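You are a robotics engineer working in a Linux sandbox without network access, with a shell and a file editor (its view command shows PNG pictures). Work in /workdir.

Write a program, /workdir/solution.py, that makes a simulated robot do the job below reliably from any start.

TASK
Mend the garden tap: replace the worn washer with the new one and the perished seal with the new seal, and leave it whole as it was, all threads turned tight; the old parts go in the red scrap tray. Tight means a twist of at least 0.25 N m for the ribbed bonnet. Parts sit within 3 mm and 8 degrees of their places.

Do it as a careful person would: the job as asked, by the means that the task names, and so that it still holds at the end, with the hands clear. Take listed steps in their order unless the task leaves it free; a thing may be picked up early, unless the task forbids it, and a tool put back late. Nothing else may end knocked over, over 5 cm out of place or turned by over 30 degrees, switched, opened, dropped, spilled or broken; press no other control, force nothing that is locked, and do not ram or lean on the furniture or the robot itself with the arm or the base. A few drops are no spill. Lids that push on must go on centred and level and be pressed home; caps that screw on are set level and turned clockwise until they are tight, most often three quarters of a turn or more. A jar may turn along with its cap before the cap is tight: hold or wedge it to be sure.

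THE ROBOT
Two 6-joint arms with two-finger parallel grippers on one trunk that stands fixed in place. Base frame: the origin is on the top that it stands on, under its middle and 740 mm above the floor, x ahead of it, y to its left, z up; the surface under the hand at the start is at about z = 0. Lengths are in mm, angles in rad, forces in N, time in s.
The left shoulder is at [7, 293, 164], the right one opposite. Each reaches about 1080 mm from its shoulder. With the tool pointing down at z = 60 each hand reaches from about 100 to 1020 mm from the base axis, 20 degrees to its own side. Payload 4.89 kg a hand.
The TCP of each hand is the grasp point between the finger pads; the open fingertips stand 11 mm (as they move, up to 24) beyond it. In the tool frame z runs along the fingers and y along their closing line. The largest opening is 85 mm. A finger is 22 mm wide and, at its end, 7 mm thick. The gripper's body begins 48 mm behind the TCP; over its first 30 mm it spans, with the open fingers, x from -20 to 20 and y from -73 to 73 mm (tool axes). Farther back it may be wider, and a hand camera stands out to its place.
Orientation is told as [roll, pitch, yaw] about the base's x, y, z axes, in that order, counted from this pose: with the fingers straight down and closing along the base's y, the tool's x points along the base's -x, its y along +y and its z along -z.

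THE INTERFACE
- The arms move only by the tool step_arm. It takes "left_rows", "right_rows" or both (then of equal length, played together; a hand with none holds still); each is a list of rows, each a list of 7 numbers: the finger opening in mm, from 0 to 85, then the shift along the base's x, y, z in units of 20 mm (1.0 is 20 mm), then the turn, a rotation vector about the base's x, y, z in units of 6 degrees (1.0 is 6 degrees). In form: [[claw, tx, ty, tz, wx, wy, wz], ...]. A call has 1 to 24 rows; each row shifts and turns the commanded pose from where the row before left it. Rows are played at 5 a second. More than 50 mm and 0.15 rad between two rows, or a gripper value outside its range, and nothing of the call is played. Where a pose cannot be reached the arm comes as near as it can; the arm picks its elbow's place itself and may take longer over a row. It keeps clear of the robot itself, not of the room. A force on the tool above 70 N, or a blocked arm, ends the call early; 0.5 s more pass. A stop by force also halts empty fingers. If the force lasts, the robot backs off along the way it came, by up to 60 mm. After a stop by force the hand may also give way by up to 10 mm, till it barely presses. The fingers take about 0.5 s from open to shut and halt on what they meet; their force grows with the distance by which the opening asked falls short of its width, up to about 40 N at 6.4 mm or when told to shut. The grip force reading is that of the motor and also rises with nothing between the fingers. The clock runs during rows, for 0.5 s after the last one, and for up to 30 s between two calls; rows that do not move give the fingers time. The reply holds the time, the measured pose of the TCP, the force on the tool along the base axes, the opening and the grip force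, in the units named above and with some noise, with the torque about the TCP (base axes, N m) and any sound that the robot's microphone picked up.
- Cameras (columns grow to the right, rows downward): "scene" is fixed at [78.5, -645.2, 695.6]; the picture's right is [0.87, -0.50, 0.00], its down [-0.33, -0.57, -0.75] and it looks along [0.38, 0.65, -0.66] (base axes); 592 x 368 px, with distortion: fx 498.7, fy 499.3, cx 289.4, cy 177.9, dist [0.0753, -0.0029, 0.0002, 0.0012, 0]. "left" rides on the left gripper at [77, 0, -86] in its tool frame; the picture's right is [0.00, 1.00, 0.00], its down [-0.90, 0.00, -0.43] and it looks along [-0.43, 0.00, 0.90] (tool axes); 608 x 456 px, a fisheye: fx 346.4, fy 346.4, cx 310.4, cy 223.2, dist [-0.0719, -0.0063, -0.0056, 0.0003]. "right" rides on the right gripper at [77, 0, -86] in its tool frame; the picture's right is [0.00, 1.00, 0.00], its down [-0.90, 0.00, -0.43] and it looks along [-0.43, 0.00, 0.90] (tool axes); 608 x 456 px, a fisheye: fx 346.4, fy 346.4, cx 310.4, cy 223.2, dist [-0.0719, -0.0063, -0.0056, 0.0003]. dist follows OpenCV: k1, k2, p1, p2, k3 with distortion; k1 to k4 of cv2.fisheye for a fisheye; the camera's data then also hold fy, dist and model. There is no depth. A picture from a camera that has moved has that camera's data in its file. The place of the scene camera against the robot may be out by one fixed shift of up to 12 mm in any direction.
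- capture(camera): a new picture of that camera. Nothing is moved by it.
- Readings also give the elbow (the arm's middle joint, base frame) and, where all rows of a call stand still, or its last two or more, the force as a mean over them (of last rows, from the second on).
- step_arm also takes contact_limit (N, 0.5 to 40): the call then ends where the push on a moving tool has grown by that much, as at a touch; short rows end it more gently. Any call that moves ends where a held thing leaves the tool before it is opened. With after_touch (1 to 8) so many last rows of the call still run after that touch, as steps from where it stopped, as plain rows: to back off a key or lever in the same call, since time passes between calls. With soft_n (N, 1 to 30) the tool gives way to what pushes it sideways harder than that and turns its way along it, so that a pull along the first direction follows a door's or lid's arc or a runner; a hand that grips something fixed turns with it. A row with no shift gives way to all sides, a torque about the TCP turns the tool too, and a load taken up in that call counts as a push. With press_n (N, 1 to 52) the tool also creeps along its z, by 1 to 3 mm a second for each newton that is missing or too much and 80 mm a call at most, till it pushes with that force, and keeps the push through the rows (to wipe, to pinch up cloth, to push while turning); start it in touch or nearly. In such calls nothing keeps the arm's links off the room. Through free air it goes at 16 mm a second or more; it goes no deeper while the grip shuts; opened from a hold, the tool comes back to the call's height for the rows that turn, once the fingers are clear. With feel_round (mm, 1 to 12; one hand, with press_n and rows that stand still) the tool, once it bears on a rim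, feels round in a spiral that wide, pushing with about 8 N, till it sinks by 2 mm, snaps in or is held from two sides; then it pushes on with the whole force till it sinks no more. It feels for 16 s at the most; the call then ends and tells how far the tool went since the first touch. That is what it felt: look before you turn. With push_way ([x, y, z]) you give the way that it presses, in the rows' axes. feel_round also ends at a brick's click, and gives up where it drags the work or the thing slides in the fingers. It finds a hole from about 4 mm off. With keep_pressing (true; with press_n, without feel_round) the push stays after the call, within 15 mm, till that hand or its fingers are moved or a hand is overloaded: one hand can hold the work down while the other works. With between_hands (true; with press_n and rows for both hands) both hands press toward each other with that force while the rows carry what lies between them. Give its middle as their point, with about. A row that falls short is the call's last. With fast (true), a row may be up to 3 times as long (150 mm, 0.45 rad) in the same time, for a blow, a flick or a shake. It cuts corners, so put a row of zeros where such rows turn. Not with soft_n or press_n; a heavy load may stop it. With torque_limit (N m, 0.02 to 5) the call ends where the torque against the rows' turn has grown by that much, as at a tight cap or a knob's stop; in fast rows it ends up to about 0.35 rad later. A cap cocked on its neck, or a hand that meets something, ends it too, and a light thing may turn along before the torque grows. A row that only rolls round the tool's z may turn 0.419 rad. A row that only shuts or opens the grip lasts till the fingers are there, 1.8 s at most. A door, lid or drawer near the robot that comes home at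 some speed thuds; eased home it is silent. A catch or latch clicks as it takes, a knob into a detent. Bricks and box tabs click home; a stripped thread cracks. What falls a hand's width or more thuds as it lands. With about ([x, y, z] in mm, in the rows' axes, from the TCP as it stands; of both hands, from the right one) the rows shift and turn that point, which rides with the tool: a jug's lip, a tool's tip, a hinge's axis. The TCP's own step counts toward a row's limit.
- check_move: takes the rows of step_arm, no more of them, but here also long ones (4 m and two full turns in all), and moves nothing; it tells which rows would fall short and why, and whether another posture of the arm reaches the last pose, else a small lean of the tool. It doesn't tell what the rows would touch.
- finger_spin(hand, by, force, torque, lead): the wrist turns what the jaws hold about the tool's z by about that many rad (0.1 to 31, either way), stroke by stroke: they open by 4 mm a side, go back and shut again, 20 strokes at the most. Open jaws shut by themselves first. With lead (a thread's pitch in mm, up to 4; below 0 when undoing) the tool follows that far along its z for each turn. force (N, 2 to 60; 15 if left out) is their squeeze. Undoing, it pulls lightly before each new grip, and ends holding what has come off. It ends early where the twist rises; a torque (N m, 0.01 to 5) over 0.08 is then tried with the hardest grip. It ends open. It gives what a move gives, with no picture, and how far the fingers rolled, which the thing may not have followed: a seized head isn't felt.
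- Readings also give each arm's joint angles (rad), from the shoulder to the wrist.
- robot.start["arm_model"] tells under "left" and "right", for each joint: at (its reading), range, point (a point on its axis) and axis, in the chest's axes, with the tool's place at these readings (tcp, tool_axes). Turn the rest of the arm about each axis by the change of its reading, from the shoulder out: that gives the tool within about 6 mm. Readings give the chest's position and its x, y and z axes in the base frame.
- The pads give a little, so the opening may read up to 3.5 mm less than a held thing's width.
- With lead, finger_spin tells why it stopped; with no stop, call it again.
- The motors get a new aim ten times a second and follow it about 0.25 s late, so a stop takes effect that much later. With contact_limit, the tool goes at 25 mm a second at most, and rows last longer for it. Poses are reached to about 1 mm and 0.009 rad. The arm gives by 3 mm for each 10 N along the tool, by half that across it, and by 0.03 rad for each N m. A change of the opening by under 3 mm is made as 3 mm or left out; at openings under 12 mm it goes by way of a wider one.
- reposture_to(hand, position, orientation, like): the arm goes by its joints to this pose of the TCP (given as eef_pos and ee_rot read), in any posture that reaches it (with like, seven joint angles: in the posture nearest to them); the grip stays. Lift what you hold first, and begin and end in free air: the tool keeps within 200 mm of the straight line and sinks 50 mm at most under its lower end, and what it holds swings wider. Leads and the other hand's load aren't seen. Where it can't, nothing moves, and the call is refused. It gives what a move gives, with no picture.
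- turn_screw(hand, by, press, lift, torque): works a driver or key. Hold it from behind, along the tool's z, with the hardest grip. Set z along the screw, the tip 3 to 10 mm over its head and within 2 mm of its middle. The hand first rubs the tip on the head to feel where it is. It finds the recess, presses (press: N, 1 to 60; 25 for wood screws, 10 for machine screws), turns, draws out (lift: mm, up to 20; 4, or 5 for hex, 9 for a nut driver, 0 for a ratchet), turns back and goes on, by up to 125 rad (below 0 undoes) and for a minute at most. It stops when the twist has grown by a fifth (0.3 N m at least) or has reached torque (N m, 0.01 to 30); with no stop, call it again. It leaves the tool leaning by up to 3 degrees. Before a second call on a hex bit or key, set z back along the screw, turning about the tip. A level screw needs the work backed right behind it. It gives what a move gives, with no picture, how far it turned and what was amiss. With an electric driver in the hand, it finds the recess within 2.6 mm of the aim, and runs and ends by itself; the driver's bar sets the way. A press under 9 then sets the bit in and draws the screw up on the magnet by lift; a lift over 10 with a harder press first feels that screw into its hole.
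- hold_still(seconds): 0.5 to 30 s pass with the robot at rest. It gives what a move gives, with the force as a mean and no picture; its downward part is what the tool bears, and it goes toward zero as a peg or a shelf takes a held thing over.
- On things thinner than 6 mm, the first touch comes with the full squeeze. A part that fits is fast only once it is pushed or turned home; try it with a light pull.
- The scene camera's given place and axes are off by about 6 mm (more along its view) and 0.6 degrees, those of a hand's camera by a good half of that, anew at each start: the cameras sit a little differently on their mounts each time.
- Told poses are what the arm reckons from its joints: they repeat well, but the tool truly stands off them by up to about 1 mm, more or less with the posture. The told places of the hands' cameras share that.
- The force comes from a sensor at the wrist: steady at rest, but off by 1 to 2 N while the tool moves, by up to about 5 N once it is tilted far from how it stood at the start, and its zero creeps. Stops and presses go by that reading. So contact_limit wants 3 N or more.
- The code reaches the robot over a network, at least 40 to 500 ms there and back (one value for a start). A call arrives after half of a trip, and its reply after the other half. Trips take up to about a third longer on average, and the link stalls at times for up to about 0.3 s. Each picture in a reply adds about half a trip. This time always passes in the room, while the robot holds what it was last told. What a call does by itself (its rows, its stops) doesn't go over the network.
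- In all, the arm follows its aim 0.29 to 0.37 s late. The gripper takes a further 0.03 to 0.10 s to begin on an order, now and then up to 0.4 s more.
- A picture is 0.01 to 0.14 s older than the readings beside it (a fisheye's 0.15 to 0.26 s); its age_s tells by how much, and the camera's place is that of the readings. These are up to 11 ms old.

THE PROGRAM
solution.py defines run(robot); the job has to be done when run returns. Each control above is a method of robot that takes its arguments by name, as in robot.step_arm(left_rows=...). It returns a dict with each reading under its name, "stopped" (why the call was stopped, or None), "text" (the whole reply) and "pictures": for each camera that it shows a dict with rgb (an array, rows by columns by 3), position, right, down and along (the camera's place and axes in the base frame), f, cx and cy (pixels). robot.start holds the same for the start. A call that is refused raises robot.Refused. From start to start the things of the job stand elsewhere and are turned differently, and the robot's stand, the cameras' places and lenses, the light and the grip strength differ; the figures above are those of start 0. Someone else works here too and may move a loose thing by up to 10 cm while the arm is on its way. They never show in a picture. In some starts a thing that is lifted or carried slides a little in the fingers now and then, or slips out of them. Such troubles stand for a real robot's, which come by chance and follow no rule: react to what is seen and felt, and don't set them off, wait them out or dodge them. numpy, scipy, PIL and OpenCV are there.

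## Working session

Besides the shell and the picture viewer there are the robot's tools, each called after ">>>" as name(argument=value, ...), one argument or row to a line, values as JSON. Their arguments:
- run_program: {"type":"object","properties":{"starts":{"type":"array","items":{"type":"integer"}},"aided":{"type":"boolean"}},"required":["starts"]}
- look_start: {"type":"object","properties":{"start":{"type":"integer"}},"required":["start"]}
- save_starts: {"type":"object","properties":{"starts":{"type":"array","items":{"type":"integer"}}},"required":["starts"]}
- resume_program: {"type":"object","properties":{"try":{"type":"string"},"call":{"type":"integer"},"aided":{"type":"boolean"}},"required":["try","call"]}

Start 0 reads:
time: 0.0
left_eef_pos: [462.3, 107.4, 387.4]
left_ee_rot: [0.0, -0.002, 0.0]
left_wrist_force: [0.0, -0.3, 0.1]
left_torque: [0.04, 0.0, -0.01]
left_width: 85.0
left_finger_force: 0.3
left_joint angles: [0.394, 0.003, 0.0, 1.464, 1.468, 1.571, 0.394]
left_elbow: [59.1, 412.9, 588.9]
right_eef_pos: [502.8, -248.6, 402.5]
right_ee_rot: [0.0, 0.0, 0.0]
right_wrist_force: [0.0, -0.1, -0.4]
right_torque: [0.0, 0.01, 0.0]
right_width: 85.0
right_finger_force: 0.0
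right_joint angles: [0.084, -0.075, 0.0, 1.501, 1.426, 1.571, 0.084]
right_elbow: [27.0, -416.0, 587.9]
chest position: [-0.1, 0.0, 164.1]
chest axes: [[1.0, 0.0, 0.0], [0.0, 1.0, 0.0], [0.0, 0.0, 1.0]]
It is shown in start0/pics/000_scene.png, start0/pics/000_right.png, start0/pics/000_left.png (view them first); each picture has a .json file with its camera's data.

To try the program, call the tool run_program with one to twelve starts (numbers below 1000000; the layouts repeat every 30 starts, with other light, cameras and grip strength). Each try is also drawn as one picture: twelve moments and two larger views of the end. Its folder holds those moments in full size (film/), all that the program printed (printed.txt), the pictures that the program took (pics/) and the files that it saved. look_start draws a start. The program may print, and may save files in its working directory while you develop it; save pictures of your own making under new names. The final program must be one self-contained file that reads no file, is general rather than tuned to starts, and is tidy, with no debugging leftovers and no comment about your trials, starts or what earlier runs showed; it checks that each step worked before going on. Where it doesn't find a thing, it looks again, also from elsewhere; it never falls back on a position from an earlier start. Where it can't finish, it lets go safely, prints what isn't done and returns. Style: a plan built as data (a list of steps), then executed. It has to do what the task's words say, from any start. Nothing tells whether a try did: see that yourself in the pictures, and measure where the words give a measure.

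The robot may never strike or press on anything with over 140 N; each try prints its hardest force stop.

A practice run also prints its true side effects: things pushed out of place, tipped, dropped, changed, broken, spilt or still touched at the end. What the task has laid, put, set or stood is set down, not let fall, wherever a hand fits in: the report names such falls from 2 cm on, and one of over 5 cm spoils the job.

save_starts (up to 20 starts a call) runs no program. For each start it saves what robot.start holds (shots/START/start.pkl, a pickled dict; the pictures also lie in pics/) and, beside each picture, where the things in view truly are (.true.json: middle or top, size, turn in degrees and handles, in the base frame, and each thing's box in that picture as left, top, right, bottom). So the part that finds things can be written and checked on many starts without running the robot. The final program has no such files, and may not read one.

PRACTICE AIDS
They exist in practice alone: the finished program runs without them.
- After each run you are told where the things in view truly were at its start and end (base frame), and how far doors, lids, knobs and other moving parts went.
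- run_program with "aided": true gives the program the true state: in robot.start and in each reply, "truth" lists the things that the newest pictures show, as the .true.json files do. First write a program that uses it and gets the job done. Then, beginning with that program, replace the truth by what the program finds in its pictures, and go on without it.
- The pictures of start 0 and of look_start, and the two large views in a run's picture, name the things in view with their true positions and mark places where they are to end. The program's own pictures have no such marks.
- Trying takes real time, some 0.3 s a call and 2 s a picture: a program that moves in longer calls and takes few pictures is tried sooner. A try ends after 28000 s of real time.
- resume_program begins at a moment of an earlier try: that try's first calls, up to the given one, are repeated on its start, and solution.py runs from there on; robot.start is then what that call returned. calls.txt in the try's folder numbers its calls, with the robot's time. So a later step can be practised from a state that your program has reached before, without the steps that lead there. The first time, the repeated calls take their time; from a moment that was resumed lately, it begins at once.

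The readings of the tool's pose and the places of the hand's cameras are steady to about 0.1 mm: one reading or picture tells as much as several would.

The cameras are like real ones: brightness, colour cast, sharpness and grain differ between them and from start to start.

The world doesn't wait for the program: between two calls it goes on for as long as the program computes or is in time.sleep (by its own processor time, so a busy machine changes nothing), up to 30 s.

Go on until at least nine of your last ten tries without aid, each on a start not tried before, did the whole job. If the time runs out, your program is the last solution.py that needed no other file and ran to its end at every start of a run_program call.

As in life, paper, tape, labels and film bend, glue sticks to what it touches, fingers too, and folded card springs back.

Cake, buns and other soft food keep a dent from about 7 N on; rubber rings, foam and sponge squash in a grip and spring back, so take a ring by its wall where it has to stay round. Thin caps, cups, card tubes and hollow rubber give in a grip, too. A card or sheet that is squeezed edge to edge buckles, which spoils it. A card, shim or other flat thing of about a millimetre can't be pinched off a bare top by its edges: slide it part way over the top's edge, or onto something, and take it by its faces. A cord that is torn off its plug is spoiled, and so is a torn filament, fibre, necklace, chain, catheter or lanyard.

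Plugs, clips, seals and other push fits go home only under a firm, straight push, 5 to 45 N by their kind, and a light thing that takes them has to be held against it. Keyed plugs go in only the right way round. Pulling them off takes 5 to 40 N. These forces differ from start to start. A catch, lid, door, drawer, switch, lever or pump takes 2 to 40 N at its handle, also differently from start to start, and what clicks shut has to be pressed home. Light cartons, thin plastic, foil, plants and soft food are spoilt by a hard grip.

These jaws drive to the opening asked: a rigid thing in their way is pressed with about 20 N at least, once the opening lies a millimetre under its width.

```bash
cd /workdir; ls -laR . | head -50; cat start0/pics/*.json; nproc; free -g; python3 -c "import numpy, scipy, cv2, PIL; print(numpy.__version__, scipy.__version__, cv2.__version__, PIL.__version__)"; python3 --version
```

```text
.:
total 16
drwxr-xr-x  4 agent agent 4096 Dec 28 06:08 .
drwxr-xr-x 22 root  root  4096 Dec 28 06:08 ..
drwxr-xr-x  2 agent agent 4096 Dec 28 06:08 pics
drwxr-xr-x  3 agent agent 4096 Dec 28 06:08 start0

./pics:
total 8
drwxr-xr-x 2 agent agent 4096 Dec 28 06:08 .
drwxr-xr-x 4 agent agent 4096 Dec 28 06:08 ..

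./start0:
total 12
drwxr-xr-x 3 agent agent 4096 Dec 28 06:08 .
drwxr-xr-x 4 agent agent 4096 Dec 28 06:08 ..
drwxr-xr-x 2 agent agent 4096 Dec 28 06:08 pics

./start0/pics:
total 1020
drwxr-xr-x 2 agent agent   4096 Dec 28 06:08 .
drwxr-xr-x 3 agent agent   4096 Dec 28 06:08 ..
-rw-r--r-- 1 agent agent    267 Jan  1  1970 000_left.json
-rw-r--r-- 1 agent agent 361760 Jan  1  1970 000_left.png
-rw-r--r-- 1 agent agent    270 Jan  1  1970 000_right.json
-rw-r--r-- 1 agent agent 372389 Jan  1  1970 000_right.png
-rw-r--r-- 1 agent agent    272 Jan  1  1970 000_scene.json
-rw-r--r-- 1 agent agent 285315 Jan  1  1970 000_scene.png
{"position": [387.1, 107.1, 472.1], "right": [0.0005, 1.0, 0.0015], "down": [0.902, -0.0011, 0.4317], "along": [0.4317, 0.001, -0.902], "f": 346.4, "cx": 310.4, "cy": 223.2, "fy": 346.4, "dist": [-0.0719, -0.0063, -0.0056, 0.0003], "model": "fisheye", "age_s": 0.242}{"position": [427.0, -248.9, 488.8], "right": [0.0009, 1.0, 0.0008], "down": [0.9022, -0.0012, 0.4314], "along": [0.4314, 0.0003, -0.9022], "f": 346.4, "cx": 310.4, "cy": 223.2, "fy": 346.4, "dist": [-0.0719, -0.0063, -0.0056, 0.0003], "model": "fisheye", "age_s": 0.24}{"position": [78.5, -645.2, 695.6], "right": [0.8664, -0.4993, 0.0], "down": [-0.329, -0.5708, -0.7523], "along": [0.3756, 0.6518, -0.6589], "f": 498.7, "cx": 289.4, "cy": 177.9, "fy": 499.3, "dist": [0.0753, -0.0029, 0.0002, 0.0012, 0], "model": "radial", "age_s": 0.028}2
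               total        used        free      shared  buff/cache   available
Mem:               3           0           3           0           0           3
Swap:              0           0           0
2.3.5 1.16.1 4.12.0 12.3.0
Python 3.13.15
```

View /workdir/start0/pics/000_scene.png

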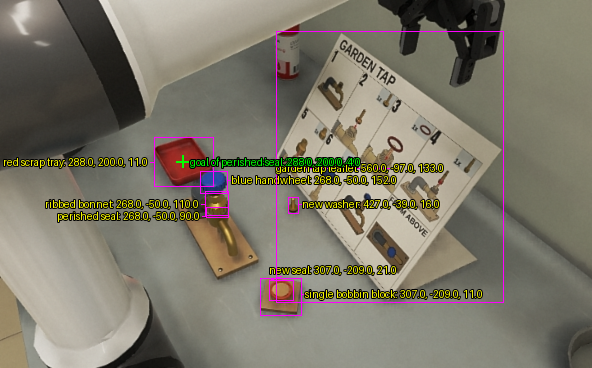

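View /workdir/start0/pics/000_right.png

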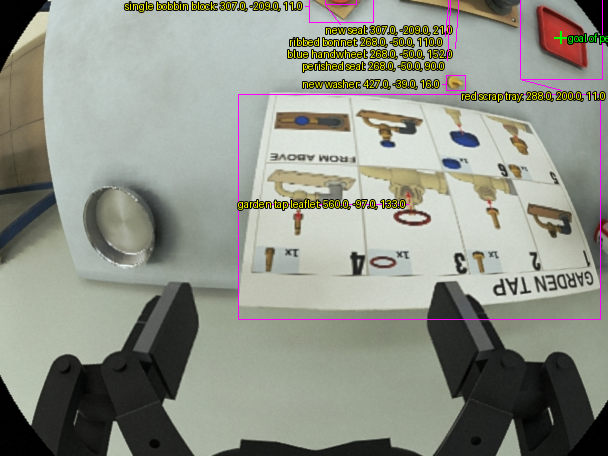

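View /workdir/start0/pics/000_left.png

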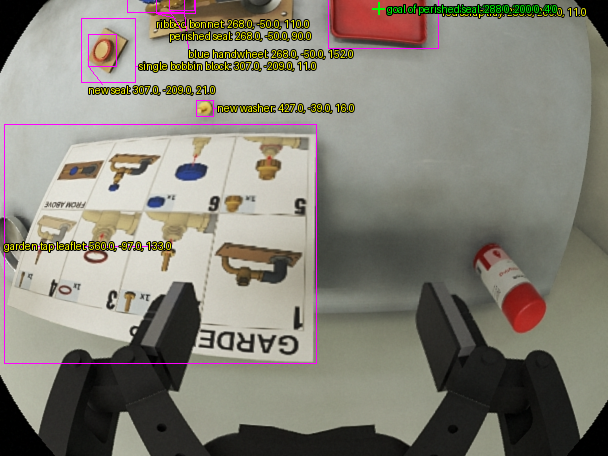

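>>> save_starts(
  starts=[0,1,2,3,4,5,6,7,8,9,10,11,12,13,14,15,16,17,18,19],
)

```text
shots/0: start.pkl, pics/000_scene.true.json, pics/000_right.true.json, pics/000_left.true.json
shots/1: start.pkl, pics/000_scene.true.json, pics/000_right.true.json, pics/000_left.true.json
shots/2: start.pkl, pics/000_scene.true.json, pics/000_right.true.json, pics/000_left.true.json
shots/3: start.pkl, pics/000_scene.true.json, pics/000_right.true.json, pics/000_left.true.json
shots/4: start.pkl, pics/000_scene.true.json, pics/000_right.true.json, pics/000_left.true.json
shots/5: start.pkl, pics/000_scene.true.json, pics/000_right.true.json, pics/000_left.true.json
shots/6: start.pkl, pics/000_scene.true.json, pics/000_right.true.json, pics/000_left.true.json
shots/7: start.pkl, pics/000_scene.true.json, pics/000_right.true.json, pics/000_left.true.json
shots/8: start.pkl, pics/000_scene.true.json, pics/000_right.true.json, pics/000_left.true.json
shots/9: start.pkl, pics/000_scene.true.json, pics/000_right.true.json, pics/000_left.true.json
shots/10: start.pkl, pics/000_scene.true.json, pics/000_right.true.json, pics/000_left.true.json
shots/11: start.pkl, pics/000_scene.true.json, pics/000_right.true.json, pics/000_left.true.json
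shots/12: start.pkl, pics/000_scene.true.json, pics/000_right.true.json, pics/000_left.true.json
shots/13: start.pkl, pics/000_scene.true.json, pics/000_right.true.json, pics/000_left.true.json
shots/14: start.pkl, pics/000_scene.true.json, pics/000_right.true.json, pics/000_left.true.json
shots/15: start.pkl, pics/000_scene.true.json, pics/000_right.true.json, pics/000_left.true.json
shots/16: start.pkl, pics/000_scene.true.json, pics/000_right.true.json, pics/000_left.true.json
shots/17: start.pkl, pics/000_scene.true.json, pics/000_right.true.json, pics/000_left.true.json
shots/18: start.pkl, pics/000_scene.true.json, pics/000_right.true.json, pics/000_left.true.json
shots/19: start.pkl, pics/000_scene.true.json, pics/000_right.true.json, pics/000_left.true.json
```

>>> save_starts(
  starts=[20,21,22,23,24,25,26,27,28,29],
)

```text
shots/20: start.pkl, pics/000_scene.true.json, pics/000_right.true.json, pics/000_left.true.json
shots/21: start.pkl, pics/000_scene.true.json, pics/000_right.true.json, pics/000_left.true.json
shots/22: start.pkl, pics/000_scene.true.json, pics/000_right.true.json, pics/000_left.true.json
shots/23: start.pkl, pics/000_scene.true.json, pics/000_right.true.json, pics/000_left.true.json
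shots/24: start.pkl, pics/000_scene.true.json, pics/000_right.true.json, pics/000_left.true.json
shots/25: start.pkl, pics/000_scene.true.json, pics/000_right.true.json, pics/000_left.true.json
shots/26: start.pkl, pics/000_scene.true.json, pics/000_right.true.json, pics/000_left.true.json
shots/27: start.pkl, pics/000_scene.true.json, pics/000_right.true.json, pics/000_left.true.json
shots/28: start.pkl, pics/000_scene.true.json, pics/000_right.true.json, pics/000_left.true.json
shots/29: start.pkl, pics/000_scene.true.json, pics/000_right.true.json, pics/000_left.true.json
```

```bash
cd /workdir; ls shots/0 shots/0/pics; cat shots/0/pics/000_scene.true.json; echo; python3 -c "
import pickle
d=pickle.load(open('shots/0/start.pkl','rb'))
for k,v in d.items():
    if k=='pictures':
        for c,p in v.items():
            print(c,{a:(b if a!='rgb' else b.shape) for a,b in p.items()})
    else: print(k,':',repr(v))
"
```

```text
shots/0:
pics
start.pkl

shots/0/pics:
000_left.json
000_left.png
000_left.true.json
000_right.json
000_right.png
000_right.true.json
000_scene.json
000_scene.png
000_scene.true.json
{"time_s": 0.0, "things": [{"name": "new washer", "centre": [427.0, -39.0, 16.0], "size": [19.0, 19.0, 32.0], "yaw": 81.0, "tilt": 0, "foot_top_z": [0.0, 33.0], "box": [288, 197, 298, 213]}, {"name": "new seal", "centre": [307.0, -209.0, 21.0], "size": [37.0, 37.0, 4.0], "yaw": -127.0, "tilt": 0, "foot_top_z": [19.0, 23.0], "box": [269, 280, 293, 300]}, {"name": "ribbed bonnet", "centre": [268.0, -50.0, 110.0], "size": [38.0, 38.0, 37.0], "yaw": -90.0, "tilt": 0, "foot_top_z": [92.0, 129.0], "box": [205, 191, 228, 215]}, {"name": "blue handwheel", "centre": [268.0, -50.0, 152.0], "size": [41.0, 41.0, 22.0], "yaw": -90.0, "tilt": 0, "foot_top_z": [140.0, 163.0], "box":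 [200, 171, 227, 193]}, {"name": "perished seal", "centre": [268.0, -50.0, 90.0], "size": [37.0, 37.0, 4.0], "yaw": -90.0, "tilt": 0, "foot_top_z": [88.0, 92.0], "box": [206, 207, 228, 217]}, {"name": "tap scrap", "top": [288.0, 200.0, 4.0], "size": [124.0, 84.0], "yaw": -90.0}, {"name": "garden tap leaflet", "centre": [560.0, -97.0, 133.0], "size": [420.0, 193.0, 265.0], "yaw": -92.0, "tilt": 0, "foot_top_z": [0.0, 265.0], "box": [276, 31, 503, 302]}, {"name": "red scrap tray", "centre": [288.0, 200.0, 11.0], "size": [130.0, 90.0, 22.0], "yaw": -90.0, "tilt": 0, "foot_top_z": [0.0, 22.0], "box": [154, 137, 213, 186]}, {"name": "single bobbin block", "centre": [307.0, -209.0, 11.0], "size": [60.0, 60.0, 22.0], "yaw": -127.0, "tilt": 0, "foot_top_z": [0.0, 22.0], "box": [260, 278, 301, 315]}]}
stopped : None
text : 'time: 0.0\nleft_eef_pos: [462.3, 107.4, 387.4]\nleft_ee_rot: [0.0, -0.002, 0.0]\nleft_wrist_force: [0.0, -0.3, 0.1]\nleft_torque: [0.04, 0.0, -0.01]\nleft_width: 85.0\nleft_finger_force: 0.3\nleft_joint angles: [0.394, 0.003, 0.0, 1.464, 1.468, 1.571, 0.394]\nleft_elbow: [59.1, 412.9, 588.9]\nright_eef_pos: [502.8, -248.6, 402.5]\nright_ee_rot: [0.0, 0.0, 0.0]\nright_wrist_force: [0.0, -0.1, -0.4]\nright_torque: [0.0, 0.01, 0.0]\nright_width: 85.0\nright_finger_force: 0.0\nright_joint angles: [0.084, -0.075, 0.0, 1.501, 1.426, 1.571, 0.084]\nright_elbow: [27.0, -416.0, 587.9]\nchest position: [-0.1, 0.0, 164.1]\nchest axes: [[1.0, 0.0, 0.0], [0.0, 1.0, 0.0], [0.0, 0.0, 1.0]]'
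time : 0.0
left_eef_pos : [462.3, 107.4, 387.4]
left_ee_rot : [0.0, -0.002, 0.0]
left_wrist_force : [0.0, -0.3, 0.1]
left_torque : [0.04, 0.0, -0.01]
left_width : 85.0
left_finger_force : 0.3
left_joint angles : [0.394, 0.003, 0.0, 1.464, 1.468, 1.571, 0.394]
left_elbow : [59.1, 412.9, 588.9]
right_eef_pos : [502.8, -248.6, 402.5]
right_ee_rot : [0.0, 0.0, 0.0]
right_wrist_force : [0.0, -0.1, -0.4]
right_torque : [0.0, 0.01, 0.0]
right_width : 85.0
right_finger_force : 0.0
right_joint angles : [0.084, -0.075, 0.0, 1.501, 1.426, 1.571, 0.084]
right_elbow : [27.0, -416.0, 587.9]
chest position : [-0.1, 0.0, 164.1]
chest axes : [[1.0, 0.0, 0.0], [0.0, 1.0, 0.0], [0.0, 0.0, 1.0]]
scene {'position': array([  78.5, -645.2,  695.6]), 'right': array([ 0.8664, -0.4993,  0.    ]), 'down': array([-0.329 , -0.5708, -0.7523]), 'along': array([ 0.3756,  0.6518, -0.6589]), 'f': 498.7, 'cx': 289.4, 'cy': 177.9, 'fy': 499.3, 'dist': array([ 0.0753, -0.0029,  0.0002,  0.0012,  0.    ]), 'model': 'radial', 'age_s': 0.028, 'rgb': (368, 592, 3)}
right {'position': array([ 427. , -248.9,  488.8]), 'right': array([9.e-04, 1.e+00, 8.e-04]), 'down': array([ 0.9022, -0.0012,  0.4314]), 'along': array([ 4.314e-01,  3.000e-04, -9.022e-01]), 'f': 346.4, 'cx': 310.4, 'cy': 223.2, 'fy': 346.4, 'dist': array([-0.0719, -0.0063, -0.0056,  0.0003]), 'model': 'fisheye', 'age_s': 0.24, 'rgb': (456, 608, 3)}
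left {'position': array([387.1, 107.1, 472.1]), 'right': array([5.0e-04, 1.0e+00, 1.5e-03]), 'down': array([ 0.902 , -0.0011,  0.4317]), 'along': array([ 0.4317,  0.001 , -0.902 ]), 'f': 346.4, 'cx': 310.4, 'cy': 223.2, 'fy': 346.4, 'dist': array([-0.0719, -0.0063, -0.0056,  0.0003]), 'model': 'fisheye', 'age_s': 0.242, 'rgb': (456, 608, 3)}
arm_model : {'left': {'at': [0.39444, 0.00349, 0.00017, 1.46416, 1.46835, 1.57167, 0.39462], 'range': [[-2.96706, 2.96706], [-1.65806, 1.95477], [0.0, 0.0], [0.03491, 2.86234], [-1.15192, 4.76475], [-2.96706, 2.96706], [-3.05433, 3.05433]], 'point': [[60.0, 420.0, 0.0], [7.0, 292.6, 0.0], [7.0, 292.6, 0.0], [58.7, 413.0, 425.0], [418.7, 263.1, 465.4], [369.9, 145.9, 465.4], [462.3, 107.5, 365.4]], 'axis': [[0.0, 0.0, -1.0], [0.3842, 0.9232, 0.0], [0.0, 0.0, 0.0], [0.3842, 0.9232, 0.0], [-0.3842, -0.9232, 0.0], [0.9232, -0.3842, 0.0007], [-0.0009, -0.0005, 1.0]], 'slides': [False, False, False, False, False, False, False], 'tcp': [462.4, 107.6, 223.4], 'tool_axes': [[-1.0, -0.0003, -0.0009], [-0.0003, 1.0, 0.0005], [0.0009, 0.0005, -1.0]]}, 'right': {'at': [0.08308, -0.07592, 0.0, 1.50151, 1.42628, 1.57097, 0.08325], 'range': [[-2.96706, 2.96706], [-1.65806, 1.95477], [0.0, 0.0], [0.03491, 2.86234], [-1.15192, 4.76475], [-2.96706, 2.96706], [-3.05433, 3.05433]], 'point': [[60.0, -420.0, 0.0], [48.5, -282.5, 0.0], [48.5, -282.5, 0.0], [27.3, -415.7, 423.8], [413.8, -383.5, 480.5], [403.3, -256.9, 480.5], [503.0, -248.6, 380.6]], 'axis': [[0.0, 0.0, 1.0], [-0.083, 0.9965, 0.0], [0.0, 0.0, 0.0], [-0.083, 0.9965, 0.0], [0.083, -0.9965, 0.0], [-0.9965, -0.083, -0.0005], [0.0005, -0.0001, -1.0]], 'slides': [False, False, False, False, False, False, False], 'tcp': [503.1, -248.6, 238.5], 'tool_axes': [[-1.0, 0.0, -0.0005], [0.0, 1.0, -0.0001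], [0.0005, -0.0001, -1.0]]}}
```

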